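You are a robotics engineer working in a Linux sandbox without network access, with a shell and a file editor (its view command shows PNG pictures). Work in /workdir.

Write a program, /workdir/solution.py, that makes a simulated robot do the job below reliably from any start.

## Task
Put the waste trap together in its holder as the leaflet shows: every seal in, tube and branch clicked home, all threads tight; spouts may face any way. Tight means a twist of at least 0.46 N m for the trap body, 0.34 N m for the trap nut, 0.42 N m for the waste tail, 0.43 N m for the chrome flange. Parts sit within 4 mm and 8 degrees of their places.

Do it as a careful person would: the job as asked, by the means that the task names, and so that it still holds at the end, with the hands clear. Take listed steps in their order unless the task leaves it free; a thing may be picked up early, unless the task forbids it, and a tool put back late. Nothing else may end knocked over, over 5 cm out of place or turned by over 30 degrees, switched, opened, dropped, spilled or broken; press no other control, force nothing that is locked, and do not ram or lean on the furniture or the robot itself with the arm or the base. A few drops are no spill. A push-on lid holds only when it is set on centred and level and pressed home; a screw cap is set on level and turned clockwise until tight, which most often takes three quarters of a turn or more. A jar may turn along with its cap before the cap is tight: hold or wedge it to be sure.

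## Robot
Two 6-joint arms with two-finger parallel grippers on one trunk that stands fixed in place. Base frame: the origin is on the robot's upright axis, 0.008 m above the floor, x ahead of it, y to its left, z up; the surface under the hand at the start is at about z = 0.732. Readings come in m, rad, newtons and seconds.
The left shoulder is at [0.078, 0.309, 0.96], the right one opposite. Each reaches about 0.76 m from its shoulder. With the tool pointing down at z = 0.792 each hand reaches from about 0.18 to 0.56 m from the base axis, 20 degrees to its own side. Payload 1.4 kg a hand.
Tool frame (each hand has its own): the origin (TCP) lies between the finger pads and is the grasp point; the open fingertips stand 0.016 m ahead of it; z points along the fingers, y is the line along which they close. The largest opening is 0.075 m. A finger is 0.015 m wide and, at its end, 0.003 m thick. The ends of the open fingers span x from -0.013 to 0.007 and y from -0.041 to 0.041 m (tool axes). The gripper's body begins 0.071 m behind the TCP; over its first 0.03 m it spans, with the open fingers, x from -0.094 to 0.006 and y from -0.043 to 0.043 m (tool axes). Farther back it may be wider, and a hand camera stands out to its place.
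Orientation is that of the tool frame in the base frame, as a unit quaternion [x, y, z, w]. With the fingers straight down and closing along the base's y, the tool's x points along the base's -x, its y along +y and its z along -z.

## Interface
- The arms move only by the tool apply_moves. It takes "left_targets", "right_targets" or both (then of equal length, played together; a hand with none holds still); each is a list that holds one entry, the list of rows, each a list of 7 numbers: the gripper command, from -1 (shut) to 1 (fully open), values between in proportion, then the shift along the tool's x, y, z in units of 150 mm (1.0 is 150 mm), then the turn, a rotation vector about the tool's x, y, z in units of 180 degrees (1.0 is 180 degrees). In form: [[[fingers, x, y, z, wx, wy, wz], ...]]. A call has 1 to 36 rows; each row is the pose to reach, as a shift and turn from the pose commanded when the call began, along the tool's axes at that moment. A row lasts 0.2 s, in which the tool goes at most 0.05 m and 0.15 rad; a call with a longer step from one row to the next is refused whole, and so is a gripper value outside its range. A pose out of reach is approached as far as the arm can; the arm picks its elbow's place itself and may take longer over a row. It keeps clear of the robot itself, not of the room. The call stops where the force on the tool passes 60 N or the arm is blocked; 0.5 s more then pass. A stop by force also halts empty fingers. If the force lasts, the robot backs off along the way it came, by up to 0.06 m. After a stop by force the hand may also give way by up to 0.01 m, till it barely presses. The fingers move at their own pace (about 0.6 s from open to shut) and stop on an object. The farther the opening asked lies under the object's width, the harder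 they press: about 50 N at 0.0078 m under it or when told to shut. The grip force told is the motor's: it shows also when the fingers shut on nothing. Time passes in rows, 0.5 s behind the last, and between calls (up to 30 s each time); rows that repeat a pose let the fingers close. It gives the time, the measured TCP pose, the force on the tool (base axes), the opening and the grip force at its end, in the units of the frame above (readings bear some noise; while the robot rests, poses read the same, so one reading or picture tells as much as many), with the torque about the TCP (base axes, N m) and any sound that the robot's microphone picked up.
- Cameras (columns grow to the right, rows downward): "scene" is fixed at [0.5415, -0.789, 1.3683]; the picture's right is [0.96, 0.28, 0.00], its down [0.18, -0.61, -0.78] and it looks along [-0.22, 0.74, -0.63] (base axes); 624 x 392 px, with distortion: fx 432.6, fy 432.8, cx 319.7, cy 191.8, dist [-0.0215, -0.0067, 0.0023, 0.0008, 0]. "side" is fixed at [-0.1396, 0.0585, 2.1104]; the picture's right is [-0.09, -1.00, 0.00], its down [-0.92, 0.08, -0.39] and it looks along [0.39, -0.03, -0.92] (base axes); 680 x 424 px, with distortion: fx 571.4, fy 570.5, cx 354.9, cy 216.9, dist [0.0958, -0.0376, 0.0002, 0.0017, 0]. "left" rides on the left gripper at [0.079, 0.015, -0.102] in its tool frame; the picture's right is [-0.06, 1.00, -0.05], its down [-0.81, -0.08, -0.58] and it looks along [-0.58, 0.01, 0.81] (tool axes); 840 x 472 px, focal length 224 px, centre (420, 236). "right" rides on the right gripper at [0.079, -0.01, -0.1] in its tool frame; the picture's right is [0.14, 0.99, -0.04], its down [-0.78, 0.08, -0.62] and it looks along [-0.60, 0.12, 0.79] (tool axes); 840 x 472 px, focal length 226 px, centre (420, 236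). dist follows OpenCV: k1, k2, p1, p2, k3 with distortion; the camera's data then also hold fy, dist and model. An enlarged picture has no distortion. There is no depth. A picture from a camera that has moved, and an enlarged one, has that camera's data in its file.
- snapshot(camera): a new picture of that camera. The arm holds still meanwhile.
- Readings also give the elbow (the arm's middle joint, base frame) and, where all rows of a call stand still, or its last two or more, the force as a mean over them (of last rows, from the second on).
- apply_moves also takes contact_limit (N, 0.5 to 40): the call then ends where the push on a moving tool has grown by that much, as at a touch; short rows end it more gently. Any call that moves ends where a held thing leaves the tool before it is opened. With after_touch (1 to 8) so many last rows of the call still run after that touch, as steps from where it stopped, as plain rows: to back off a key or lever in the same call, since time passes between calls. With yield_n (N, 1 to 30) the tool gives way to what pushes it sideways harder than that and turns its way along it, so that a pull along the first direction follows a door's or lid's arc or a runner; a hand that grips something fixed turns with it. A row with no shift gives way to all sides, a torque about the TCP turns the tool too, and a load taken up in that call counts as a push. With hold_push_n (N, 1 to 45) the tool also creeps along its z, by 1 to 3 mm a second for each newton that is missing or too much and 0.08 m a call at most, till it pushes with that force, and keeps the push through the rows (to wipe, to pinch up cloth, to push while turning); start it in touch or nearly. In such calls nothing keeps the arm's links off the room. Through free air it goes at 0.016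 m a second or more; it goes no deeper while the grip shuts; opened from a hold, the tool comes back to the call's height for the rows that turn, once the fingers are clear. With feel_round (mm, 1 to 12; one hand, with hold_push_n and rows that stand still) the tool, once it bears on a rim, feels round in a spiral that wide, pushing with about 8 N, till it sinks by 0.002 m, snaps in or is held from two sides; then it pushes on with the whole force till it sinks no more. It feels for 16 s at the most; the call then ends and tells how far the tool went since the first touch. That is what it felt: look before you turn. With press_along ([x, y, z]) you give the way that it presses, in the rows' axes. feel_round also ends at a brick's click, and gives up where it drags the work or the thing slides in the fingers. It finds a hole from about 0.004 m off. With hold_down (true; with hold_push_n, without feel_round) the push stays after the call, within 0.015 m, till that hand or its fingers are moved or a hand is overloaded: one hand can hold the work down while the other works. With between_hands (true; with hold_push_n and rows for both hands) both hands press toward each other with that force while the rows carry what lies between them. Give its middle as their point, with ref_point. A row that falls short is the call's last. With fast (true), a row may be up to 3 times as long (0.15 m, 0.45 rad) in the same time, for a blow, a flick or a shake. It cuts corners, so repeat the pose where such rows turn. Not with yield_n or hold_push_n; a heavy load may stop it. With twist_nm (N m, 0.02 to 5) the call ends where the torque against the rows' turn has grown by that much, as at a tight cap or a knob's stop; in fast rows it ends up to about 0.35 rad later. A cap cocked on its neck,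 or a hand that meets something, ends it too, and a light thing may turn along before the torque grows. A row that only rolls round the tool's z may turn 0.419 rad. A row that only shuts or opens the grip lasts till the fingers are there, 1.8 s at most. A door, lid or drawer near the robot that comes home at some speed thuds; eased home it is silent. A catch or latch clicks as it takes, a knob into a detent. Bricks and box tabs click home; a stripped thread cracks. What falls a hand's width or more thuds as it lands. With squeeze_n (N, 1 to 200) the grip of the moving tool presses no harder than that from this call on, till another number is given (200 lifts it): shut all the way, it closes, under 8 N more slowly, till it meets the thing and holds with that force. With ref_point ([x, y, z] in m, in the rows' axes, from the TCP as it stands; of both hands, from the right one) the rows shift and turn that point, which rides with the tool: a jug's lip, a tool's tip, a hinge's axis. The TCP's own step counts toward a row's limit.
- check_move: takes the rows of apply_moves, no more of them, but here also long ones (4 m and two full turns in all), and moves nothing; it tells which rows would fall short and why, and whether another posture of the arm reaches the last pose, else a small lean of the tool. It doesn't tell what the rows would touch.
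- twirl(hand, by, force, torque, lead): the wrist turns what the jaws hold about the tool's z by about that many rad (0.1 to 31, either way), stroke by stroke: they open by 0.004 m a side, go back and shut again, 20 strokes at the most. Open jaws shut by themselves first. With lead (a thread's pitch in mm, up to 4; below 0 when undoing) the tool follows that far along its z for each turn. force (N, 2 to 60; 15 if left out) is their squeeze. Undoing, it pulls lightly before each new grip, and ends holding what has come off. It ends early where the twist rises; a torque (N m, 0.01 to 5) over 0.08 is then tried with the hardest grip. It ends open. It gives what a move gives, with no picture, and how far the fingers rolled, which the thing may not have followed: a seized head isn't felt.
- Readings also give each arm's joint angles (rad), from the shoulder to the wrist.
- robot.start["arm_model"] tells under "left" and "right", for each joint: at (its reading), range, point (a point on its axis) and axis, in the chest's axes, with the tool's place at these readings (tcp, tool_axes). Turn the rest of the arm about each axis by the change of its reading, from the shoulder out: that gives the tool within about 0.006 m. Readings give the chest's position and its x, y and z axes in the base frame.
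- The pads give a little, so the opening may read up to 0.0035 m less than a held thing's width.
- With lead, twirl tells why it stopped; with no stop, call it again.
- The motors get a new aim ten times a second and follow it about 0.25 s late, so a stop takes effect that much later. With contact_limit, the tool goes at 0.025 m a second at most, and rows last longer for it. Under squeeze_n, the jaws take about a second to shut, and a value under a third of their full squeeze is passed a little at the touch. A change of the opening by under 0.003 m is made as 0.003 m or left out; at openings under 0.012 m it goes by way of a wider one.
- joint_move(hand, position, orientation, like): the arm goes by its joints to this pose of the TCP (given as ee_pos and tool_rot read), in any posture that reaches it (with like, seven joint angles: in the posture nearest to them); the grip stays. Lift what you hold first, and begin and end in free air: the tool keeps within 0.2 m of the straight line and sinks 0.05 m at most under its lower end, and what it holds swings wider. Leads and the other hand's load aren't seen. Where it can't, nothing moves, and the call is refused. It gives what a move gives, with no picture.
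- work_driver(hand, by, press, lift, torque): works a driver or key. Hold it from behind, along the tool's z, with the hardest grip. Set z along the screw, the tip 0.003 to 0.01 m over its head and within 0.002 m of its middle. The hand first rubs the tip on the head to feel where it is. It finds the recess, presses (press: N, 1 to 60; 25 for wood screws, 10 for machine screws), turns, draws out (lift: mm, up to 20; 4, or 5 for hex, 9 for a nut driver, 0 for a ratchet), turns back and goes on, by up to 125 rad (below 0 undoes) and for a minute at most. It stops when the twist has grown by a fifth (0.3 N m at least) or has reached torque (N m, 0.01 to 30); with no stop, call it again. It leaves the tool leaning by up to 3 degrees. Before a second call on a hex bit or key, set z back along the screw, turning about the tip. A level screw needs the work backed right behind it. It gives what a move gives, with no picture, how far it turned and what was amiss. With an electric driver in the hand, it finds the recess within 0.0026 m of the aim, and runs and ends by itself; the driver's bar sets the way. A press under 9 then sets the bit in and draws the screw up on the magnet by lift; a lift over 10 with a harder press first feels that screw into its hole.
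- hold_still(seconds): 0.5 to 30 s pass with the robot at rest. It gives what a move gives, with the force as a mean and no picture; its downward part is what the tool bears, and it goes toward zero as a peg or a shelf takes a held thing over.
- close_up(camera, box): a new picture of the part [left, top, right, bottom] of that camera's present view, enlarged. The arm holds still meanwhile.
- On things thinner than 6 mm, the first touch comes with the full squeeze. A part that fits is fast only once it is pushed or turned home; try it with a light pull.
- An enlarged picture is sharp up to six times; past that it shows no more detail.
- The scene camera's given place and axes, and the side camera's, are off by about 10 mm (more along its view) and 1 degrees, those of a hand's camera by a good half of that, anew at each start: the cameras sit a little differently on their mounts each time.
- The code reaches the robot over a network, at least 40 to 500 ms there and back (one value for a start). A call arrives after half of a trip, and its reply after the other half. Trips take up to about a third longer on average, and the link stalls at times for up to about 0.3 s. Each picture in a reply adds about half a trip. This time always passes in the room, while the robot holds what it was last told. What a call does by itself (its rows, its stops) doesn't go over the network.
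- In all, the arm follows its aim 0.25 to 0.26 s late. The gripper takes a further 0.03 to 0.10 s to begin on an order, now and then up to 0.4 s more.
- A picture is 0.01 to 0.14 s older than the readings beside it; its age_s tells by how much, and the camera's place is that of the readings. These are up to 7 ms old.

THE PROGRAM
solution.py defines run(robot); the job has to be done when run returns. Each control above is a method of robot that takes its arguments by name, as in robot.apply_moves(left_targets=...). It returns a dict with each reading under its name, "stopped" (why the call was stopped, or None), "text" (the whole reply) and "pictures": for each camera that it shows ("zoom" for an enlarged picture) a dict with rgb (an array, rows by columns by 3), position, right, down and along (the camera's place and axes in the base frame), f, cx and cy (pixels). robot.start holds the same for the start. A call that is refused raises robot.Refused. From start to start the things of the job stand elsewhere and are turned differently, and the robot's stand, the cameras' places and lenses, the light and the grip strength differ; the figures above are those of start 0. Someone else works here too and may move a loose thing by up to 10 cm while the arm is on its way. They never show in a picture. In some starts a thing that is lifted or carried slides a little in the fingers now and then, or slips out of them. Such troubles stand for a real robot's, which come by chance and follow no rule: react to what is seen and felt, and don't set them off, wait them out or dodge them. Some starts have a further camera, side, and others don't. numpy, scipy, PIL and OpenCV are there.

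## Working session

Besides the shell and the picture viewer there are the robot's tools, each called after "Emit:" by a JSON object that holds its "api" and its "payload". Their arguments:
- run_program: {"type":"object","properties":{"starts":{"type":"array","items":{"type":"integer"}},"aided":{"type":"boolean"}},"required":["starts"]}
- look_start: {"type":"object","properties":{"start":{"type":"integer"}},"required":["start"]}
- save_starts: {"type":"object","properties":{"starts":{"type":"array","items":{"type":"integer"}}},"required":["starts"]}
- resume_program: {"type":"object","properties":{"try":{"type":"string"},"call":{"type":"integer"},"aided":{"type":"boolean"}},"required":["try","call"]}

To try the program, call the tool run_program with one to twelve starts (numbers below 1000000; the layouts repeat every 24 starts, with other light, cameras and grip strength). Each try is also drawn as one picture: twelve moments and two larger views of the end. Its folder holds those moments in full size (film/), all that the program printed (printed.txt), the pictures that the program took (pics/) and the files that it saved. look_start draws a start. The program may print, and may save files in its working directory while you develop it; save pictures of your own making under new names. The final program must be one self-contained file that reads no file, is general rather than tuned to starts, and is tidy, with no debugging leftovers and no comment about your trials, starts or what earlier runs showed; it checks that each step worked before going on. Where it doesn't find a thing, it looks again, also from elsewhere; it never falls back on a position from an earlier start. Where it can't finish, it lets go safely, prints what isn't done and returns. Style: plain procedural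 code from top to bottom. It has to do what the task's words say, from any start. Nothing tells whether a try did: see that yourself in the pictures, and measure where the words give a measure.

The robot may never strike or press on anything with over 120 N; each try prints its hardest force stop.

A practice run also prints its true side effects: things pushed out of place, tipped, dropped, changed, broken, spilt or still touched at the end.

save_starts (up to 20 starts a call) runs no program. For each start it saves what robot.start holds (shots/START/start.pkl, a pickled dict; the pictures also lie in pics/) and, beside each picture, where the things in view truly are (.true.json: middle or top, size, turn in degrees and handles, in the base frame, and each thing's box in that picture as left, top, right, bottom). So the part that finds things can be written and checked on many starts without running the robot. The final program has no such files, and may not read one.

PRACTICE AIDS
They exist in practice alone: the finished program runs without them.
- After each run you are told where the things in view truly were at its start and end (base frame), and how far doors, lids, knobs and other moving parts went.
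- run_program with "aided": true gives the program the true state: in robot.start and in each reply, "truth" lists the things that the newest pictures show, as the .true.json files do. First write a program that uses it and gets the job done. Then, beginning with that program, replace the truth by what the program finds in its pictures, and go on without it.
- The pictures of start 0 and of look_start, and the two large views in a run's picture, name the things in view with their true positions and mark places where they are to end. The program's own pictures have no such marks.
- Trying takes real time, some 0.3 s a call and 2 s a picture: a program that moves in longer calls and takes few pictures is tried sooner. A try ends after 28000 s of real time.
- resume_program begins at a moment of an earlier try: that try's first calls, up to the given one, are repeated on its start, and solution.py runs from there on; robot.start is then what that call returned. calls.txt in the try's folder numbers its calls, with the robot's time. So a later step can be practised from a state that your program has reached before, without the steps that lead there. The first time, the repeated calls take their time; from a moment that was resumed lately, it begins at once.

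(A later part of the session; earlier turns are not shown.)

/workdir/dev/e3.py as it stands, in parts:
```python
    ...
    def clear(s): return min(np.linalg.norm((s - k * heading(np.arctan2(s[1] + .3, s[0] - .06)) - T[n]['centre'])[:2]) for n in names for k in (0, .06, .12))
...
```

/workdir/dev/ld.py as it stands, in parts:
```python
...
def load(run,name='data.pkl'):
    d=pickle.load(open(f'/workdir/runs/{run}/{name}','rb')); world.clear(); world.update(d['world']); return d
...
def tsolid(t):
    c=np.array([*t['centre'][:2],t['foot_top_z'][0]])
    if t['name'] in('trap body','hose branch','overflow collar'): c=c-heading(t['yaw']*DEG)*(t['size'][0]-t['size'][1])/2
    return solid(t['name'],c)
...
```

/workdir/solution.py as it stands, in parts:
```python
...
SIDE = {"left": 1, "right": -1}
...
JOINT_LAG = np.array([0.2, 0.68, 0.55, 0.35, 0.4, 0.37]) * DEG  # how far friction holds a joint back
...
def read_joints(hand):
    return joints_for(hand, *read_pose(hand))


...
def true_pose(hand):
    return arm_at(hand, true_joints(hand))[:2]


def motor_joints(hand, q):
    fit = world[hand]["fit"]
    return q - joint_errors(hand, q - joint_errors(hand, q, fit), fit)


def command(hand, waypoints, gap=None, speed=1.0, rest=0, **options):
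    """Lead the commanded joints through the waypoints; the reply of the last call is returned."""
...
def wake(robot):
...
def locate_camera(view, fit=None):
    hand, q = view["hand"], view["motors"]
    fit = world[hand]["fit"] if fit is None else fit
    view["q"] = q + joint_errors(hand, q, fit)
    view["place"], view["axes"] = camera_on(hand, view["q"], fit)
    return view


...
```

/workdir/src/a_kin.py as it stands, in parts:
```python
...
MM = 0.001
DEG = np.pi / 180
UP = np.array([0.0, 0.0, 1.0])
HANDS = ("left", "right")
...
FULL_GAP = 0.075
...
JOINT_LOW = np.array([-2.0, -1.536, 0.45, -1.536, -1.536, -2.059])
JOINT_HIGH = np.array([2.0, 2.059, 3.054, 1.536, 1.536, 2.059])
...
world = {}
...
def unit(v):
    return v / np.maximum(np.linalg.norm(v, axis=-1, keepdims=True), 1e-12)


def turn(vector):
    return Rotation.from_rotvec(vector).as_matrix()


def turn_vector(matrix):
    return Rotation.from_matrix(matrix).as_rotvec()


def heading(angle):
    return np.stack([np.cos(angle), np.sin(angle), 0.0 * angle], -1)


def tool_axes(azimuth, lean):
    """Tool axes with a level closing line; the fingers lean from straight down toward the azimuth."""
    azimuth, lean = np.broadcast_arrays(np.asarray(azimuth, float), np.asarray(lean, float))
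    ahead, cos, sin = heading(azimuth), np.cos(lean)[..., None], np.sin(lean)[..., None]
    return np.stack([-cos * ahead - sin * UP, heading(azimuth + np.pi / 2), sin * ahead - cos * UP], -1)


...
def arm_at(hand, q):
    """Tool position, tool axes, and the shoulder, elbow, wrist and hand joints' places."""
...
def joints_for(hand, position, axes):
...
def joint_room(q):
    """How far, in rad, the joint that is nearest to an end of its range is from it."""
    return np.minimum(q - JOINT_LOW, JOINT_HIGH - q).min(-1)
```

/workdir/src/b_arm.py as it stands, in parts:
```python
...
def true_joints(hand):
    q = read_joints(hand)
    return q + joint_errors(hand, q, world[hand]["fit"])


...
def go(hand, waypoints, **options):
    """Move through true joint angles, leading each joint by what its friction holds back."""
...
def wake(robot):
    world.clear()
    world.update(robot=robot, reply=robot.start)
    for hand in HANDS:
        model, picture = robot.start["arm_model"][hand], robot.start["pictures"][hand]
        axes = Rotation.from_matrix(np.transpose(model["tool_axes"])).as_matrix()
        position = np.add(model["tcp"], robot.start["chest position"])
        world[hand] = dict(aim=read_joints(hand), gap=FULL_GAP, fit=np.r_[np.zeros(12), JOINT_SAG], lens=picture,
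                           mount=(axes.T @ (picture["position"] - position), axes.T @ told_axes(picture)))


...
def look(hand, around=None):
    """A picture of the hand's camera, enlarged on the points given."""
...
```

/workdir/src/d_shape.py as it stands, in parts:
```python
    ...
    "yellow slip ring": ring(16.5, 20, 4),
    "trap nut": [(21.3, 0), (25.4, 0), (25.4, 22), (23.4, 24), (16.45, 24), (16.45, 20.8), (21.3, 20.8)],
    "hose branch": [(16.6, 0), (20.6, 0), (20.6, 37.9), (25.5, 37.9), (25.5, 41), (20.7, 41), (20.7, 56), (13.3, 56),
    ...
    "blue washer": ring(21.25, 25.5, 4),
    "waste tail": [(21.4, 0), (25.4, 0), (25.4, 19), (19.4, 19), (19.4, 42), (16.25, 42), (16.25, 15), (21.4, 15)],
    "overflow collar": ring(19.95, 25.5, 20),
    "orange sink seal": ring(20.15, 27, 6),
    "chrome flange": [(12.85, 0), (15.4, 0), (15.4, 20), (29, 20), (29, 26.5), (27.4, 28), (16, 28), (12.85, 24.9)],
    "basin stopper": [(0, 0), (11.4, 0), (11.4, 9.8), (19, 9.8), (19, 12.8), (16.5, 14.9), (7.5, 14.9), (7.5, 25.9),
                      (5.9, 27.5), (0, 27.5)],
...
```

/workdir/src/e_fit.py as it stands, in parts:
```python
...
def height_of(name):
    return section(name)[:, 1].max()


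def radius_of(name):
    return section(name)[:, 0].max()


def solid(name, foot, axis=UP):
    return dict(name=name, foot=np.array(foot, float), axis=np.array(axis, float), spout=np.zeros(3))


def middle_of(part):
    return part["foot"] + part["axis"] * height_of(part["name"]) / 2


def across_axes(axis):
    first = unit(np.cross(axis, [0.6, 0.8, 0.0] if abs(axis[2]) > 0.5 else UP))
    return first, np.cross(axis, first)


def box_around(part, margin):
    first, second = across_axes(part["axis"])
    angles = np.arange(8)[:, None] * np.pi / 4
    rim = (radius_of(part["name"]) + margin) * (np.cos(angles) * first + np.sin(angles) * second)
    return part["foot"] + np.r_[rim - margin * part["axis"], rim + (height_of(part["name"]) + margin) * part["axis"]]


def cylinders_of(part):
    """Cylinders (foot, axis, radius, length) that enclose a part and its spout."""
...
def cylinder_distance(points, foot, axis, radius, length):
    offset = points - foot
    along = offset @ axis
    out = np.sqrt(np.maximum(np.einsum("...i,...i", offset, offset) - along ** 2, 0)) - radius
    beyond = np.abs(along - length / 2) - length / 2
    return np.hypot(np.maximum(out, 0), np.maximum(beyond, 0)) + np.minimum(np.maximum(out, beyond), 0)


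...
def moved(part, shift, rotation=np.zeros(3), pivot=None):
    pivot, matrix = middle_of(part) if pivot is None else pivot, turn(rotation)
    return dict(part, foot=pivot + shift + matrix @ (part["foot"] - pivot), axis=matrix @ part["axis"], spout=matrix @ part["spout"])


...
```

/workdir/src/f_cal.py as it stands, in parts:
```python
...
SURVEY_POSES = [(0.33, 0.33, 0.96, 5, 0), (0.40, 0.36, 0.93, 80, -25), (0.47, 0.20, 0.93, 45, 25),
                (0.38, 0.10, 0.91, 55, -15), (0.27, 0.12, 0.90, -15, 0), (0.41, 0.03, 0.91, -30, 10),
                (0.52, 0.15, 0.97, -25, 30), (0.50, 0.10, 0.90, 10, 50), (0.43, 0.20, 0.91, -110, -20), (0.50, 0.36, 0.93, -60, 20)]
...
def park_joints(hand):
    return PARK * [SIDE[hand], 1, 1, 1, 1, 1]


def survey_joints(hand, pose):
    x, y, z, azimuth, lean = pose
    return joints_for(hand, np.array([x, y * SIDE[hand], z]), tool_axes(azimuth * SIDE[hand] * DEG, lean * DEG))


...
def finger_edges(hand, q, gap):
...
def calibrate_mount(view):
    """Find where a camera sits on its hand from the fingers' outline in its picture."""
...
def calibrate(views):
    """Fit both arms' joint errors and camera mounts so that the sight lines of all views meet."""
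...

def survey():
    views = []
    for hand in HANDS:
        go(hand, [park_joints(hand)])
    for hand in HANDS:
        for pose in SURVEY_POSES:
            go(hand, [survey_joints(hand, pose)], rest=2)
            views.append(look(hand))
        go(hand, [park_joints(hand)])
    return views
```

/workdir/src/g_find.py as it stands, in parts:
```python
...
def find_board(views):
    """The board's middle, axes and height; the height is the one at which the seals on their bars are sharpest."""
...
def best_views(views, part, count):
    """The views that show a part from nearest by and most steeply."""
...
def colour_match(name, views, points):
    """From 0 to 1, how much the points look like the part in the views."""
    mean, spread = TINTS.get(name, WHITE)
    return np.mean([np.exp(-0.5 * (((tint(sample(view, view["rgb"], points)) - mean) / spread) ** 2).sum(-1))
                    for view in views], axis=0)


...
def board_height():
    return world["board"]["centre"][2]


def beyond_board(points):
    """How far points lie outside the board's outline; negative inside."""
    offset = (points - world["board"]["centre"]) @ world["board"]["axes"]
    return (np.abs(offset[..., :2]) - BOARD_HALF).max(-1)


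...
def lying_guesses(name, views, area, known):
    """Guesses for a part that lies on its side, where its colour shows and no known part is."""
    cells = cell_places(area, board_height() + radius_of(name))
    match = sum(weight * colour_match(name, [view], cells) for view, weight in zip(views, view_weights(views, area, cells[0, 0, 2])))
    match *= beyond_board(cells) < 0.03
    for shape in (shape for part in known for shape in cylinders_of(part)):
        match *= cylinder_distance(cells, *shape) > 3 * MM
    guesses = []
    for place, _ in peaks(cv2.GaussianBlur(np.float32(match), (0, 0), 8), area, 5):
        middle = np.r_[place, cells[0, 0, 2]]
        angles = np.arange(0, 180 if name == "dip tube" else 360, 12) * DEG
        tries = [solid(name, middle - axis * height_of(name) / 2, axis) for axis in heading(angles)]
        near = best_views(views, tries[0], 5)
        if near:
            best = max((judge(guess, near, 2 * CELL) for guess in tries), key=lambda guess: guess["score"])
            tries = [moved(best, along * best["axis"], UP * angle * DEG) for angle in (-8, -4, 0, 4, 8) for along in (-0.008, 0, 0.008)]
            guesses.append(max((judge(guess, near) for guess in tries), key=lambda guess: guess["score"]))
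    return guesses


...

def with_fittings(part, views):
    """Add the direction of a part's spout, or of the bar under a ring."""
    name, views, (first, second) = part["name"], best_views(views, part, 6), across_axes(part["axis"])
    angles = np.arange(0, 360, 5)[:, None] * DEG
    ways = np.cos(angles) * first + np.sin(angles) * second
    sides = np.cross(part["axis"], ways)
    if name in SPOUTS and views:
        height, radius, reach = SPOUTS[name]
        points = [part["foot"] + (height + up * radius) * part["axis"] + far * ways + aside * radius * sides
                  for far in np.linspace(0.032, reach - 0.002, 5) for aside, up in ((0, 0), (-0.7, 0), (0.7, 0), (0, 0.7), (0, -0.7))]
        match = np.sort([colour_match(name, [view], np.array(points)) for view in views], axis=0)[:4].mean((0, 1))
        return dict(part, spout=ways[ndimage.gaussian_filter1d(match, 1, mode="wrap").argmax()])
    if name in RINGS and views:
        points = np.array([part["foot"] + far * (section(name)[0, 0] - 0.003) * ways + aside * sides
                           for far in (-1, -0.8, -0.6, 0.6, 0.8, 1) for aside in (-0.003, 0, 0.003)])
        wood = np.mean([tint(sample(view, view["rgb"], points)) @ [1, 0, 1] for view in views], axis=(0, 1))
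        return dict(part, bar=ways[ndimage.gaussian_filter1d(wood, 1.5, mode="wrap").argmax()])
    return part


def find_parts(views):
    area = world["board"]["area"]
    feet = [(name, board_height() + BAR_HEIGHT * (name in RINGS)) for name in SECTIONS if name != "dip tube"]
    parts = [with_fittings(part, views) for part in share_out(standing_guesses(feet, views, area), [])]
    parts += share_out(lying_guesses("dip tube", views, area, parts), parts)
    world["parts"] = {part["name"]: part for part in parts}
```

View /workdir/dev/a.png

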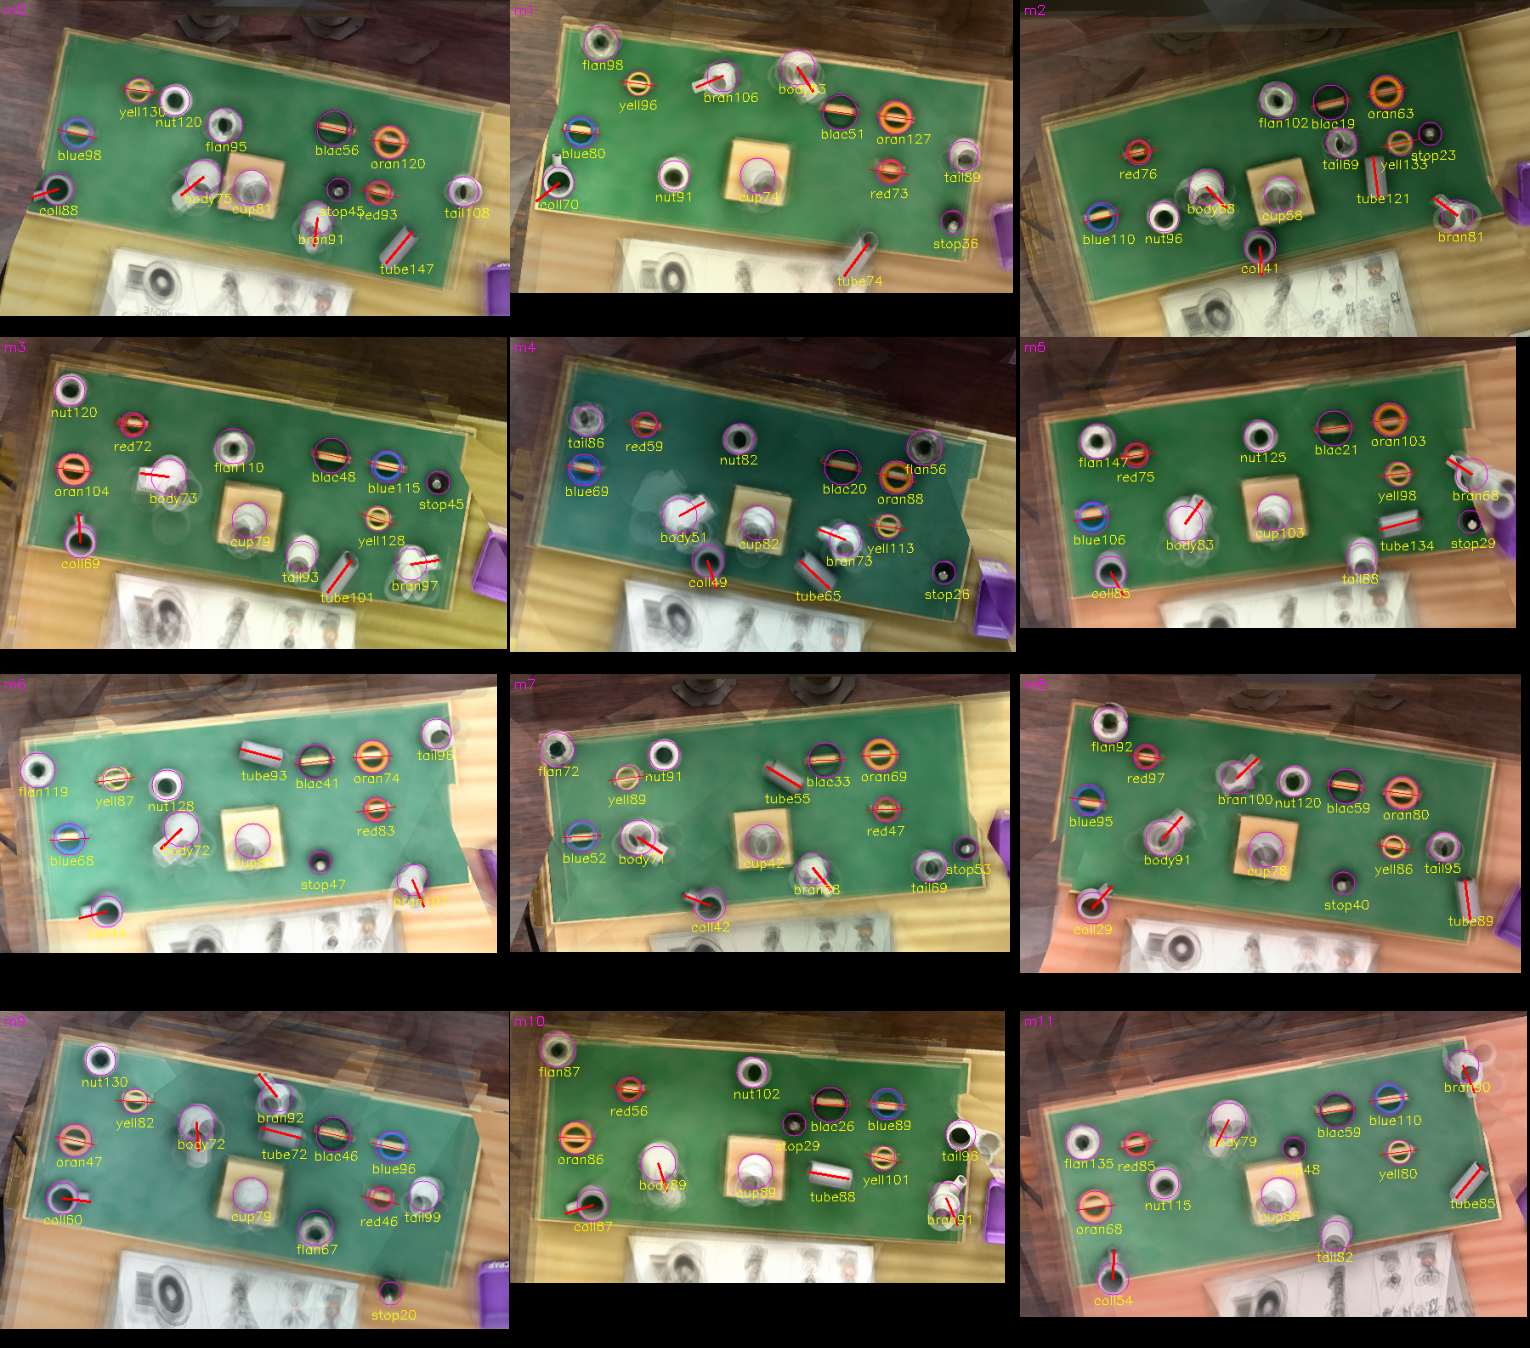

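```bash
cd /workdir; python3 - <<'EOF'
s=open('src/g_find.py').read()
i=s.index('def with_fittings'); j=s.index('def find_parts')
s=s[:i]+'''def with_spout(part, views):
    """Add the direction of a part's spout: the one in which all views show its colour."""
    views, (first, second) = best_views(views, part, 6), across_axes(part["axis"])
    if part["name"] not in SPOUTS or not views:
        return part
    height, radius, reach = SPOUTS[part["name"]]
    angles = np.arange(0, 360, 5)[:, None] * DEG
    ways = np.cos(angles) * first + np.sin(angles) * second
    points = np.array([part["foot"] + far * ways + (height + up * radius) * part["axis"] + aside * radius * np.cross(part["axis"], ways)
                       for far in np.linspace(0.032, reach - 0.002, 5) for aside, up in ((0, 0), (-0.7, 0), (0.7, 0), (0, 0.7), (0, -0.7))])
    match = np.sort([colour_match(part["name"], [view], points) for view in views], axis=0)[:4].mean((0, 1))
    return dict(part, spout=ways[ndimage.gaussian_filter1d(match, 1, mode="wrap").argmax()])


'''+s[j:].replace('with_fittings','with_spout')+'''    world["bars"] = [part for part in parts if part["name"] in RINGS]
'''
open('src/g_find.py','w').write(s)
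EOF
cat > src/h_plan.py <<'EOF'


# ---------------------------------------------------------------- keeping clear of things

# Spheres (x, y, z, radius) in mm along the tool's axes; a finger's y counts from its pad.
FINGER_SPHERES = np.array([(x, radius - 0.3, z, radius) for z, radius, xs in [
    (14.5, 1.5, (5, 0, -5)), (8, 2.5, (4.5, -4, -11)), (0, 3.5, (3.5, -7, -17)), (-12, 5, (2.5, -12, -26)),
    (-28, 9, (0, -19, -38)), (-48, 13, (-3, -28, -53)), (-70, 15, (-5, -40, -72))] for x in xs]) * MM
HAND_SPHERES = np.array([(-19, 20, -90, 30), (-19, -20, -90, 30), (-69, 20, -90, 30), (-69, -20, -90, 30), (-44, 0, -125, 46),
                         (-44, 0, -166, 48), (20, 0, -120, 24), (50, 0, -114, 22)]) * MM
CAMERA_RADIUS = 21 * MM
PINCH = np.array([0.0, 0.0, 0.008])  # the spot between the pads through which a held part's axis runs


def load_spheres(load):
    name, (first, second) = load["name"], across_axes(load["axis"])
    angles, size = np.arange(10)[:, None] * np.pi / 5, min(6 * MM, height_of(name) / 2)
    rim = (radius_of(name) - size) * (np.cos(angles) * first + np.sin(angles) * second)
    spheres = [np.c_[load["foot"] + rim + height * load["axis"], np.full(10, size)] for height in (size, height_of(name) - size)]
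    return np.vstack(spheres + [np.r_[foot + axis * (length - radius / 2), 1.2 * radius] for foot, axis, radius, length in cylinders_of(load)[1:]])


def box_distance(points, half):
    outside = np.abs(points) - half
    return np.linalg.norm(np.maximum(outside, 0), axis=-1) + np.minimum(outside.max(-1), 0)


def room_distance(points, ignore):
    """Distance from the parts, their bars, the holder, the leaflet, what stands beside the board, and the robot's trunk."""
    board, along = world["board"], world["board"]["axes"][:, 1]
    shapes = [shape for part in world["parts"].values() for shape in cylinders_of(part)[part["name"] in ignore:]]
    for ring_place in world["bars"]:
        half = radius_of(ring_place["name"]) + 5 * MM
        shapes.append((ring_place["foot"] - 6 * MM * UP - half * along, along, 7.5 * MM, 2 * half))
    local = (points - board["centre"]) @ board["axes"]
    far, aside, high = local[..., 0], np.abs(local[..., 1]), local[..., 2]
    nearest = np.minimum.reduce([
        box_distance(local - [0.0425, 0, 0], [0.05, 0.05, 0.016]),
        np.maximum.reduce([0.47 * (high + 0.011) - 0.88 * (far - 0.194), aside - 0.25, high - 0.27]),
        np.maximum.reduce([0.8 * high - 0.6 * (far - 0.21), 0.2 - far, high - 0.27]),
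        np.maximum.reduce([0.85 * (high - 0.015) - 0.53 * (aside - 0.405), 0.405 - aside, -0.12 - far, high - 0.2]),
        box_distance(points - [0, 0, 0.865], [0.15, 0.46, 0.03])])
    for shape in shapes:
        nearest = np.minimum(nearest, cylinder_distance(points, *shape))
    return nearest


def clearance(hand, q, gap, load=None, ignore=()):
    """How near the arm at joint angles q, and what it holds, come to anything."""
    position, axes, joints = arm_at(hand, q)
    finger = FINGER_SPHERES + [0, gap / 2, 0, 0]
    low = np.vstack([finger, finger * [1, -1, 1, 1]] + ([load_spheres(load)] if load else []))
    local = np.vstack([low, HAND_SPHERES, np.r_[world[hand]["mount"][0] + world[hand]["fit"][6:9] * MM, CAMERA_RADIUS]])
    forearm = np.array([[0, 0, 1, 0], [0, 0.25, 0.75, 0], [0, 0.5, 0.5, 0]]) @ joints
    centres = np.concatenate([position[..., None, :] + local[:, :3] @ np.swapaxes(axes, -1, -2), forearm], -2)
    radii = np.r_[local[:, 3], 0.05, 0.045, 0.045]
    over_board = centres[..., 2] - board_height() - radii
    over_board[..., :len(low)] = 5 * (over_board[..., :len(low)] + 6 * MM)  # fingers and load may come down to the board
    return np.minimum(room_distance(centres, ignore) - radii, over_board).min(-1)


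def travel(hand, goal, gap=None, ignore=(), **options):
    """Move to true joint angles on a path that keeps clear of everything."""
    start, state, rng = true_joints(hand), world[hand], np.random.default_rng(0)
    gap = state["gap"] if gap is None else gap

    def free(q):
        return clearance(hand, q, max(gap, state["gap"]), state["load"], ignore)

    def raised(q, count):
        position, axes, _ = arm_at(hand, q)
        shifts = rng.uniform(0.01, 0.2, (count, 1)) * UP - rng.uniform(-0.02, 0.16, (count, 1)) * heading(q[0])
        return joints_for(hand, position + shifts, np.broadcast_to(axes, (count, 3, 3)))

    def costs(vias):
        corners = np.concatenate([np.broadcast_to(start, vias[:, :1].shape), vias, np.broadcast_to(goal, vias[:, :1].shape)], 1)
        path = np.concatenate([np.linspace(corners[:, i], corners[:, i + 1], 10 + 8 * (i == 1), axis=1) for i in range(3)], 1)
        places = arm_at(hand, path)[0]
        wanted = np.minimum.reduce([np.full(path.shape[:2], 0.025)] + [
            min(free(end), 0.025) - 0.002 + 0.25 * np.linalg.norm(places - arm_at(hand, end)[0], axis=-1) for end in (start, goal)])
        lacking = np.maximum(wanted - free(path), 0).max(1)
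        astray = np.maximum(beyond_board(places) + 0.04, 0).mean(1) * (state["load"] is not None)
        return lacking, 200 * lacking + np.linalg.norm(np.diff(places, axis=1), axis=-1).sum(1) + 10 * astray

    vias = np.linspace(start, goal, 4)[None, 1:3]
    if costs(vias)[0][0] > 0:
        middle = raised((start + goal) / 2, 30)
        vias = np.concatenate([vias, np.stack([middle, (middle + 3 * goal) / 4], 1), np.stack([raised(start, 70), raised(goal, 70)], 1)])
        vias = np.clip(vias, JOINT_LOW + 0.08, JOINT_HIGH - 0.08)
        vias = vias[[costs(vias)[1].argmin()]]
    return go(hand, [*vias[0], goal], gap=gap, **options)


def park(hand):
    if np.abs(true_joints(hand) - park_joints(hand)).max() > 0.15:
        travel(hand, park_joints(hand))


def take_turn(hand):
    """Only one arm is over the board at a time."""
    park(HANDS[hand == "left"])


# ---------------------------------------------------------------- choosing grasps and viewpoints

# Where a part is held: height of the fingertips over its foot, and its width there.
GRIPS = {name: (-5.5 * MM, 2 * radius_of(name)) for name in RINGS} | {
    "trap body": (52 * MM, 41.3 * MM), "dip tube": (48 * MM, 32 * MM), "trap nut": (6 * MM, 50.8 * MM),
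    "hose branch": (42.5 * MM, 41.4 * MM), "waste tail": (23 * MM, 38.8 * MM), "overflow collar": (4 * MM, 51 * MM),
    "chrome flange": (15 * MM, 58 * MM), "basin stopper": (16 * MM, 15 * MM)}
EITHER_WAY_UP = (*RINGS, "dip tube", "overflow collar")


def opening_for(name):
    return min(FULL_GAP, GRIPS[name][1] + 22 * MM)


def as_held(name, lean):
    """A part in the tool's frame when the fingers lean by that much against its axis."""
    axis = np.array([-np.sin(lean), 0, -np.cos(lean)])
    return solid(name, PINCH - (GRIPS[name][0] + 6.6 * MM * abs(np.sin(lean)) + 8 * MM * np.cos(lean)) * axis, axis)


def tilted_to(axis):
    """The shortest turn from upright to the axis."""
    return turn(unit(np.cross(UP, axis) + [1e-9, 0, 0]) * np.arccos(np.clip(axis[2], -1, 1)))


def joints_holding(hand, load, foot, spin, axis=UP):
    """Joint angles that bring a held part to a place; spin is the tool's azimuth about the part's axis."""
    across = unit(np.array([0, 1, 0]) - load["axis"][1] * load["axis"])
    axes = tilted_to(axis) @ turn(np.multiply.outer(spin, UP)) @ np.array([np.cross(across, load["axis"]), across, load["axis"]])
    position = foot - axes @ load["foot"]
    return joints_for(hand, position, np.broadcast_to(axes, (*position.shape, 3)))


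def strain(hand, q, gap, load=None, ignore=()):
    """A cost for joint angles: high near obstacles and joint limits, infinite where the arm cannot be."""
    room = np.minimum(joint_room(q), joint_room(q - world[hand]["fit"][:6] * DEG))
    cost, possible = np.full(room.shape, np.inf), room > 0.03
    if possible.any():
        free = clearance(hand, q[possible], gap, load, ignore)
        cost[possible] = (np.where(free > -2 * MM, 4 * np.exp(-np.maximum(free, -0.01) / (3.5 * MM)), np.inf)
                          + 2 * np.exp(-room[possible] / 0.1) + 0.3 * q[possible][:, 4] ** 2 + 0.1 * q[possible][:, 5] ** 2)
    return cost


SPINS = np.arange(-180, 180, 8) * DEG


def best_spin(hand, load, foot, rise, axis=UP, ignore=(), carried=False):
    """Cost and spin of the best way to hold a part at a place and at some height above it."""
    feet = foot + np.array([0, 0.5, 1])[:, None, None] * rise * UP
    q = joints_holding(hand, load, feet, SPINS, axis)
    cost = strain(hand, q, opening_for(load["name"]), load if carried else None, (load["name"], *ignore)).max(0)
    return cost.min(), SPINS[cost.argmin()]


def hover_height(part):
    """How far over its grasp the hand first looks at a part."""
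    top = box_around(part, 0)[:, 2].max()
    return 0.03 + max(0.0, top - (part["foot"] + GRIPS[part["name"]][0] * part["axis"])[2])


def grasp_options(part, leans):
    """For each hand and lean, the best grasp of a part as it lies: (cost, pose it is taken as, spin)."""
    name, options = part["name"], {}
    poses = [(0.0, part)]
    if abs(part["axis"][2]) < 0.7:
        poses += [(abs(angle) / 10, moved(part, 0, angle * DEG * UP)) for angle in (-28, -14, 14, 28)]
        if name in EITHER_WAY_UP:
            poses += [(cost, turned_over(pose)) for cost, pose in poses]
    elif part["axis"][2] > 0:
        poses.append((np.arccos(min(part["axis"][2], 1)) / (10 * DEG), moved(part, 0, -turn_vector(tilted_to(part["axis"])))))
    for hand in HANDS:
        for lean in leans:
            for extra, pose in poses:
                cost, spin = best_spin(hand, as_held(name, lean), pose["foot"], hover_height(pose), pose["axis"])
                if cost + extra < options.get((hand, lean), [np.inf])[0]:
                    options[hand, lean] = (cost + extra, pose, spin)
    return options


def turned_over(part):
    return dict(part, foot=part["foot"] + height_of(part["name"]) * part["axis"], axis=-part["axis"])


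def view_from_above(hand, spot, taken=()):
    """Take a wide picture of a spot from a steep and near viewpoint that differs from those of the views taken."""
    rng = np.random.default_rng(len(taken))
    axes = tool_axes(rng.uniform(-np.pi, np.pi, 6000), rng.uniform(-30, 40, 6000) * DEG)
    position = spot + rng.uniform([-0.2, -0.2, 0.11], [0.15, 0.2, 0.2], (6000, 3))
    place, frame = world[hand]["mount"]
    sight = spot - position - axes @ place
    seen = np.einsum("ni,nij->nj", unit(sight), axes @ frame)
    q = joints_for(hand, position, axes)
    usable = (joint_room(q) > 0.12) & (np.abs(seen[:, 0]) < 0.45) & (seen[:, 1] < -0.15) & (seen[:, 1] > -0.5)
    q, sight = q[usable], sight[usable]
    worth = -unit(sight)[:, 2] - 2 * np.linalg.norm(sight, axis=1) - 100 * (clearance(hand, q, world[hand]["gap"]) < 0.02)
    for view in taken:
        worth -= 0.6 * np.exp(-(np.linalg.norm(unit(sight) - unit(spot - view["place"]), axis=1) / 0.45) ** 2)
    if worth.max(initial=-100) < -50:
        return []
    take_turn(hand)
    travel(hand, q[worth.argmax()], rest=2)
    return [look(hand)]
EOF
sed -i 's/gap=FULL_GAP, fit=/gap=FULL_GAP, load=None, fit=/' src/b_arm.py
cat >> dev/ld.py <<'EOF'
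def found(s):
    world.clear(); world.update(pickle.load(open(f'/workdir/runs/008_start{s}/world.pkl','rb')))
    world['bars']=[p for p in world['parts'].values() if p['name'] in RINGS]
    for h in HANDS: world[h]['load']=None
EOF
cat > dev/t9.py <<'EOF'
exec(open('/workdir/dev/ld.py').read())
SEAT={'black cup seal':(38,52),'trap body':(42,52),'dip tube':(75,107),'red pipe seal':(107,145),'yellow slip ring':(112,145),'trap nut':(95,145),'hose branch':(125,145),'blue washer':(166,181),'waste tail':(170,181),'overflow collar':(189,212),'orange sink seal':(209,212),'chrome flange':(195,215),'basin stopper':(213,223)}
for s in range(12):
    found(s); cup=world['parts']['trap cup']; o=''; t=time.time()
    for n,(seat,entry) in SEAT.items():
        p=world['parts'][n]; leans=np.arange(-60 if n=='dip tube' else 0,66,5)*DEG
        G=grasp_options(p,leans); del world['parts'][n]
        tot={k:g[0]+best_spin(k[0],as_held(n,k[1]),cup['foot']+seat*MM*UP,(entry-seat+15)*MM,ignore=['trap cup'])[0]+((k[1]/DEG-15)/30)**2 for k,g in G.items()}
        k=min(tot,key=tot.get) if tot else None
        if k is None: o+=' %s:NONE'%n[:6]
        elif tot[k]<np.inf: o+=' %s%.0f:%.1f'%(k[0][0],k[1]/DEG,tot[k])
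        else: k=min(G,key=lambda k:G[k][0]); o+=' [%s%.0f:%.1f]'%(k[0][0],k[1]/DEG,G[k][0])
    print(s,'%.0fs'%(time.time()-t),o)
EOF
python3 dev/t9.py
```

```text
0 2s  r15:0.1 r15:0.1 l65:7.1 l20:0.3 r15:0.1 r20:0.0 l25:0.2 r20:0.2 l30:0.4 r25:0.2 l30:0.4 r25:0.2 r30:0.3
1 1s  r25:0.2 r30:0.3 [l-45:0.9] l45:1.7 r30:0.5 r30:0.3 r35:0.5 r35:0.6 l50:1.6 r35:0.8 r40:0.7 r40:0.9 [l40:0.0]
2 2s  r20:0.3 r20:0.1 l65:4.5 l25:0.2 l15:0.1 r25:0.1 l20:0.0 r25:0.3 l20:0.1 l20:0.1 l20:0.2 l20:0.1 l25:0.2
3 1s  l25:0.3 l30:0.3 l-50:5.6 l30:0.4 l30:0.5 l40:0.7 l35:0.6 l35:0.6 l40:0.7 [r30:0.0] r50:8.1 l40:0.8 l40:0.8
4 2s  l20:0.2 r30:0.4 l-50:9.0 l25:0.2 l25:0.4 l25:0.1 l30:0.3 r35:0.9 l40:0.7 r40:0.9 l30:0.5 l35:0.5 l35:0.5
5 1s  l20:0.2 l40:0.8 l50:5.0 l35:0.5 l25:0.3 l25:0.2 l30:0.3 r45:3.2 l30:0.4 [r40:0.0] l30:0.6 l40:0.8 l35:0.5
6 2s  l15:0.1 l30:0.3 l50:1.7 l20:0.3 l30:0.3 l25:0.1 l25:0.2 r40:1.0 l30:0.3 r45:1.3 l30:0.4 r45:1.4 l35:0.5
7 2s  l15:0.1 r15:0.0 l50:1.6 l15:0.1 r15:0.2 l20:0.0 l20:0.1 r20:0.2 l20:0.1 r25:0.2 r25:0.1 r25:0.3 l25:0.2
8 2s  r15:0.1 r15:0.0 l-50:5.4 r15:0.2 r25:0.2 r15:0.0 r20:0.1 r15:0.1 l35:0.5 r25:0.6 r20:0.1 r20:0.7 r25:0.2
9 2s  l35:0.6 r30:0.4 l50:2.0 l40:1.0 r35:0.7 r35:0.7 r40:0.7 l40:1.4 l45:1.1 r40:1.2 r40:1.2 l45:1.9 basin :NONE
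10 2s  l20:0.2 r40:0.7 l65:3.4 l30:0.3 l30:0.5 l30:0.3 l35:0.5 l30:0.5 l35:0.5 r45:2.5 r45:1.8 l45:1.0 l40:0.7
11 2s  l20:0.2 l25:0.1 l55:5.0 l35:0.6 l25:0.4 l40:0.8 l30:0.3 l30:0.4 l35:0.5 [r45:0.9] [r20:0.1] r50:2.4 l35:0.7
```

```bash
cd /workdir; python3 - <<'EOF'
s=open('src/f_cal.py').read()
i=s.index('def survey():')
s=s[:i].rstrip()+'\n'
open('src/f_cal.py','w').write(s)
EOF
cat > src/i_survey.py <<'EOF'


# ---------------------------------------------------------------- the survey

def survey():
    """Look over the board with both hands, calibrate the arms from these pictures, and find the parts."""
    views = []
    for hand in HANDS:
        go(hand, [park_joints(hand)], gap=0.05)
    for hand in HANDS:
        mounted = False
        for pose in SURVEY_POSES:
            go(hand, [survey_joints(hand, pose)], rest=2)
            views.append(look(hand))
            if not mounted:
                fingers = finger_edges(hand, true_joints(hand), 0.085)[0]
                mounted = calibrate_mount(look(hand, np.r_[fingers, fingers + 0.02 * true_pose(hand)[1][:, 2]]))
        go(hand, [park_joints(hand)])
    calibrate([locate_camera(view) for view in views])
    find_board(views)
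    find_parts(views)
    board = world["board"]
    for hand in HANDS:
        for far in (0.11, -0.09):
            spot, taken = board["centre"] + board["axes"] @ [far, 0.32 * SIDE[hand], 0], []
            for _ in range(2):
                taken += view_from_above(hand, spot, taken)
            views += taken
    calibrate(views)
    find_board(views)
    find_parts(views)
    return views
EOF
cat > src/j_work.py <<'EOF'


# ---------------------------------------------------------------- picking up

def others_than(*names):
    return [part for name, part in world["parts"].items() if name not in names]


def nearby(part, names=()):
    return [other for other in others_than(part["name"], *names) if np.linalg.norm(other["foot"] - part["foot"]) < 0.13]


def into_tool(part, position, axes):
    return moved(part, -position, turn_vector(axes.T), position)


def out_of_tool(load, position, axes):
    return moved(load, position, turn_vector(axes), np.zeros(3))
EOF
cat > dev/dbg.py <<'EOF'


import pickle, time, os
np.set_printoptions(precision=4, suppress=True, linewidth=170)
DBG = dict(n=0, truth={}, log=None, img=0)
def log(*a):
    if DBG['log'] is None: DBG['log'] = open('log.txt', 'w')
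    print(*a, file=DBG['log'], flush=True)
def truth_of(reply): return {t['name']: t for t in reply.get('truth', [])}
def r1(v, k=1, d=1): return np.round(np.asarray(v) * k, d).tolist()
def rep(hand, tag=''):
    r = world['reply']; q = read_joints(hand); p = true_pose(hand)[0]
    if 'trap cup' in world.get('parts', {}): p = p - world['parts']['trap cup']['foot']
    log('#%d' % DBG['n'], tag, hand[0], 'p', r1(p, 1e3), 'a-q', r1(world[hand]['aim'] - q, 1 / DEG), 'F', r[hand + '_ft_force'], 'Tz', r[hand + '_ft_torque'][2], 'g', r1(r[hand + '_finger_gap'], 1e3), r[hand + '_gripper_force'], r.get('sound') or r.get('sounds') or '', (r['stopped'] or '')[:90])
def slim(): return {k: v for k, v in world.items() if k not in ('robot', 'reply', 'filled', 'within')}
def pack(v, q=None):
    v = {k: x for k, x in v.items() if k not in ('tensor', 'maps', 'cache')}
    v['rgb'] = cv2.imencode('.png', v['rgb'])[1] if q is None else cv2.imencode('.jpg', v['rgb'], [cv2.IMWRITE_JPEG_QUALITY, q, cv2.IMWRITE_JPEG_SAMPLING_FACTOR, cv2.IMWRITE_JPEG_SAMPLING_FACTOR_444])[1]
    return v
def checkpoint(tag):
    pickle.dump((DBG['n'], slim()), open('ck%d.pkl' % DBG['n'], 'wb')); log('CHECKPOINT', DBG['n'], tag)
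def restore(robot, path):
    DBG['n'], w = pickle.load(open(path, 'rb')); world.clear(); world.update(w); world.update(robot=robot, reply=robot.start)
_call = call
def call(control, **a):
    r = _call(control, **a); DBG['n'] += 1; DBG['truth'].update(truth_of(r)); return r
_measure = measure
def measure(parts, view, others=(), *a, **k):
    out, share = _measure(parts, view, others, *a, **k); os.makedirs('m', exist_ok=True); DBG['img'] += 1
    pickle.dump(dict(view=pack(view, 93), before=parts, after=out, others=others, share=share, truth=dict(DBG['truth']), args=(a, k)), open('m/%03d_%d.pkl' % (DBG['n'], DBG['img']), 'wb'))
    log('  measure', DBG['n'], parts[-1]['name'], 'moved', r1(middle_of(out[-1]) - middle_of(parts[-1]), 1e3), 'tilt', r1(out[-1]['axis'][:2], 1 / DEG), 'share %.2f' % share)
    return out, share
def rel(name):
    T = DBG['truth']
    if name not in T or 'trap cup' not in T: return None
    t = T[name]; c = np.array([*t['centre'][:2], t['foot_top_z'][0]])
    if name in SPOUTS: c = c - heading(t['yaw'] * DEG) * (t['size'][0] - t['size'][1]) / 2
    return '%s TRUE %s yaw %s tilt %s' % (name, r1(c - [*T['trap cup']['centre'][:2], T['trap cup']['foot_top_z'][0]], 1e3), t['yaw'], t['tilt'])
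EOF
cat > dev/e5.py <<'EOF'
def run(robot):
    wake(robot); views = survey(); checkpoint('survey')
    pickle.dump(dict(views=[pack(v) for v in views], world=slim(), truth=DBG['truth']), open('data.pkl', 'wb'))
    hand = 'right'; take_turn(hand); cup = world['parts']['trap cup']['foot']; rng = np.random.default_rng(1)
    load = as_held('trap nut', 30 * DEG); c, spin = best_spin(hand, load, cup + .12 * UP, .03, ignore=['trap cup'])
    at = lambda d: joints_holding(hand, load, cup + .13 * UP + d, spin)
    travel(hand, at(0))
    def err(q): return (true_pose(hand)[0] - arm_at(hand, q)[0]) * 1e3
    for mode in ('lead', 'd1', 'd2', 'd3', 'd4'):
        E = []
        for k in range(8):
            q = at(rng.normal(0, .003, 3)); m = motor_joints(hand, q)
            if mode == 'lead': go(hand, [q])
            if mode == 'd1': command(hand, [m + JOINT_LAG * a for a in (2.4, -2.1, 1.8, -1.5, 1.2, -.9, 0)])
            if mode == 'd2': command(hand, [m + JOINT_LAG * a for a in (4, -3.6, 3.2, -2.8, 2.4, -2.0, 1.6, -1.2, 0)])
            if mode == 'd3': command(hand, [m + JOINT_LAG * a for a in np.repeat((1.7, -1.5, 1.3, -1.1, .9, -.7, 0), 2)])
            if mode == 'd4': command(hand, [m + JOINT_LAG * a * (-1) ** i for i, a in enumerate(np.r_[np.linspace(3, .8, 16), 0])])
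            E.append(err(q))
        print(mode, 'mean', r1(np.mean(E, 0)), 'std', r1(np.std(E, 0)))
    log(world['reply']['text']); log(list(world['reply']))
    travel(hand, joints_for(hand, np.array([.3, -.1, .9]), tool_axes(0, 0)))
    o, F, _ = arm_at(hand, world[hand]['aim'])
    for az, lean, z, y in ((90, 0, .87, -.1), (90, 0, .80, -.1), (90, 0, .87, 0), (0, 0, .78, -.3), (0, 30, .78, -.3), (0, 0, .78, -.15)):
        xs = np.arange(.36, .08, -.01); R = tool_axes(az * DEG, lean * DEG)
        rows = [[1, *((np.array([x, y, z]) - o) @ F / .15), *(turn_vector(F.T @ R) / np.pi)] for x in xs]
        r = call('check_move', right_targets=[rows]); log(az, lean, z, y, r['text'][:420])
    log(list(r))
EOF
cat > dev/mk.sh <<'EOF'
#!/bin/sh
# usage: mk.sh dev/eN.py  -> solution.py = src + debug hooks + experiment
cd /workdir; cat src/[a-y]_*.py dev/dbg.py "$@" > solution.py; python3 -m py_compile solution.py
EOF
chmod +x dev/mk.sh; dev/mk.sh dev/e5.py; git add -A >/dev/null; git commit -qm planner
```

```text
bash: git: command not found
bash: git: command not found
```

Emit:
{"api": "run_program", "payload": {"starts": [0], "aided": true}}

```text
start 0: the program ran to its end; ended at 288 s after 111 calls; force stops 0; side effects: none; picture: runs/009_start0/film.png
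truly, at the start (base frame, m): black cup seal middle [0.354, 0.116, 0.753], turned -95.0 degrees; red pipe seal middle [0.469, 0.196, 0.753], turned -106.0 degrees; yellow slip ring middle [0.292, -0.231, 0.753], turned -83.0 degrees; blue washer middle [0.368, -0.338, 0.753], turned 91.0 degrees; overflow collar middle [0.471, -0.38, 0.753], turned -71.0 degrees; orange sink seal middle [0.379, 0.215, 0.754], turned -108.0 degrees; basin stopper middle [0.462, 0.126, 0.757], turned 157.0 degrees; trap body middle [0.453, -0.124, 0.775], turned -47.0 degrees; dip tube middle [0.563, 0.231, 0.759], turned -1.0 degrees; trap nut middle [0.309, -0.168, 0.755], turned -14.0 degrees; hose branch middle [0.526, 0.086, 0.771], turned -9.0 degrees; waste tail middle [0.463, 0.345, 0.764], turned -130.0 degrees; chrome flange middle [0.352, -0.079, 0.757], turned 10.0 degrees; trap cup middle [0.459, -0.029, 0.769], turned -101.0 degrees; green work board middle [0.417, -0.021, 0.745], turned -101.0 degrees; numbered head middle [0.643, 0.528, 0.841], turned -101.0 degrees
truly, at the end (base frame, m): black cup seal middle [0.354, 0.116, 0.753], turned -95.0 degrees; red pipe seal middle [0.469, 0.196, 0.753], turned -106.0 degrees; yellow slip ring middle [0.292, -0.231, 0.753], turned -83.0 degrees; blue washer middle [0.368, -0.338, 0.753], turned 91.0 degrees; overflow collar middle [0.471, -0.38, 0.753], turned -71.0 degrees; orange sink seal middle [0.379, 0.215, 0.754], turned -108.0 degrees; basin stopper middle [0.462, 0.126, 0.757], turned 157.0 degrees; trap body middle [0.453, -0.124, 0.775], turned -47.0 degrees; dip tube middle [0.563, 0.231, 0.759], turned -1.0 degrees; trap nut middle [0.309, -0.168, 0.755], turned -14.0 degrees; hose branch middle [0.526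, 0.086, 0.771], turned -9.0 degrees; waste tail middle [0.463, 0.345, 0.764], turned -130.0 degrees; chrome flange middle [0.352, -0.079, 0.757], turned 10.0 degrees; green work board middle [0.417, -0.021, 0.745], turned -101.0 degrees; trap cup middle [0.459, -0.029, 0.769], turned -101.0 degrees; leaflet middle [0.711, -0.079, 0.865], turned -100.0 degrees
lead mean [0.0, 0.6, -0.7] std [1.4, 0.7, 1.5]
d1 mean [-0.0, -0.6, -1.0] std [1.1, 0.8, 1.5]
d2 mean [0.2, -0.1, -0.3] std [1.3, 1.3, 2.0]
d3 mean [-0.6, -0.3, -2.5] std [1.1, 1.2, 1.9]
d4 mean [-0.2, -0.1, -1.0] std [1.0, 1.1, 1.5]
```

```bash
cd /workdir; cat runs/009_start0/log.txt; sed -n '1,3p;60,64p' runs/009_start0/calls.txt
```

```text
CHECKPOINT 63 survey
time_s: 284.8
left_ee_pos: [0.2089, 0.4871, 1.0214]
left_tool_rot: [-0.424, 0.901, 0.035, 0.08]
left_ft_force: [0.7, -0.5, 0.1]
left_ft_torque: [0.0, -0.03, -0.01]
left_finger_gap: 0.05
left_gripper_force: 0.0
left_joint angles: [-0.901, -0.106, 0.0, 1.745, 1.328, 1.562, -0.021]
left_elbow: [0.055, 0.294, 1.2232]
right_ee_pos: [0.4587, -0.0323, 0.8966]
right_tool_rot: [-0.301, 0.917, 0.07, 0.252]
right_ft_force: [-0.4, -0.2, 0.0]
right_ft_torque: [-0.02, -0.03, 0.0]
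right_finger_gap: 0.05
right_gripper_force: 0.0
right_joint angles: [0.597, 0.525, 0.0, 1.534, 0.553, 1.576, -0.038]
right_elbow: [0.1861, -0.214, 1.188]
right joints allow a turn about the tool's z of: [2.094, -2.094]
chest position: [-0.0, -0.0001, 0.96]
chest axes: [[1.0, 0.0, 0.0], [0.0, 1.0, 0.0], [0.0, 0.0, 1.0]]
['stopped', 'text', 'time_s', 'left_ee_pos', 'left_tool_rot', 'left_ft_force', 'left_ft_torque', 'left_finger_gap', 'left_gripper_force', 'left_joint angles', 'left_elbow', 'right_ee_pos', 'right_tool_rot', 'right_ft_force', 'right_ft_torque', 'right_finger_gap', 'right_gripper_force', 'right_joint angles', 'right_elbow', "right joints allow a turn about the tool's z of", 'chest position', 'chest axes', 'truth', 'pictures']
90 0 0.87 -0.1 right hand would fall short: row 19, 20, 21, 22, 23, 24, 25, 26, 27, 28 (row 19: the arm would meet the robot's body; short by 0.012 m and 0.0 rad; no clear posture reaches the last pose from here)
90 0 0.8 -0.1 right hand would fall short: row 16, 17, 18, 19, 20, 21, 22, 23, 24, 25, 26, 27, 28 (row 16: the arm would meet the robot's body; short by 0.005 m and 0.0 rad; no clear posture reaches the last pose from here)
90 0 0.87 0 right hand would fall short: row 19, 20, 21, 22, 23, 24, 25, 26, 27, 28 (row 19: the arm would meet the robot's body; short by 0.012 m and 0.0 rad; no clear posture reaches the last pose from here)
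0 0 0.78 -0.3 right hand would fall short: row 18, 19, 20, 21, 22, 23, 24, 25, 26, 27, 28 (row 18: the arm would meet the robot's body; short by 0.012 m and 0.0 rad; no clear posture reaches the last pose from here)
0 30 0.78 -0.3 right hand would fall short: row 6, 7, 8, 9, 10, 11, 12, 13, 14, 15, 16, 17, 18, 19, 20, 21, 22, 23, 24, 25, 26, 27, 28 (row 6: the arm would meet the robot's body; short by 0.005 m and 0.0 rad; no clear posture reaches the last pose from here)
0 0 0.78 -0.15 right hand would fall short: row 21, 22, 23, 24, 25, 26, 27, 28 (row 21: the arm would meet the robot's body; short by 0.011 m and 0.0 rad; no clear posture reaches the last pose from here)
['stopped', 'text', 'right hand would fall short', 'truth', 'pictures']
1 2.0 s apply_moves
2 4.3 s apply_moves
3 6.7 s apply_moves
60 129.0 s apply_moves
61 129.2 s snapshot
62 131.9 s apply_moves
63 132.1 s snapshot
64 161.1 s apply_moves
```

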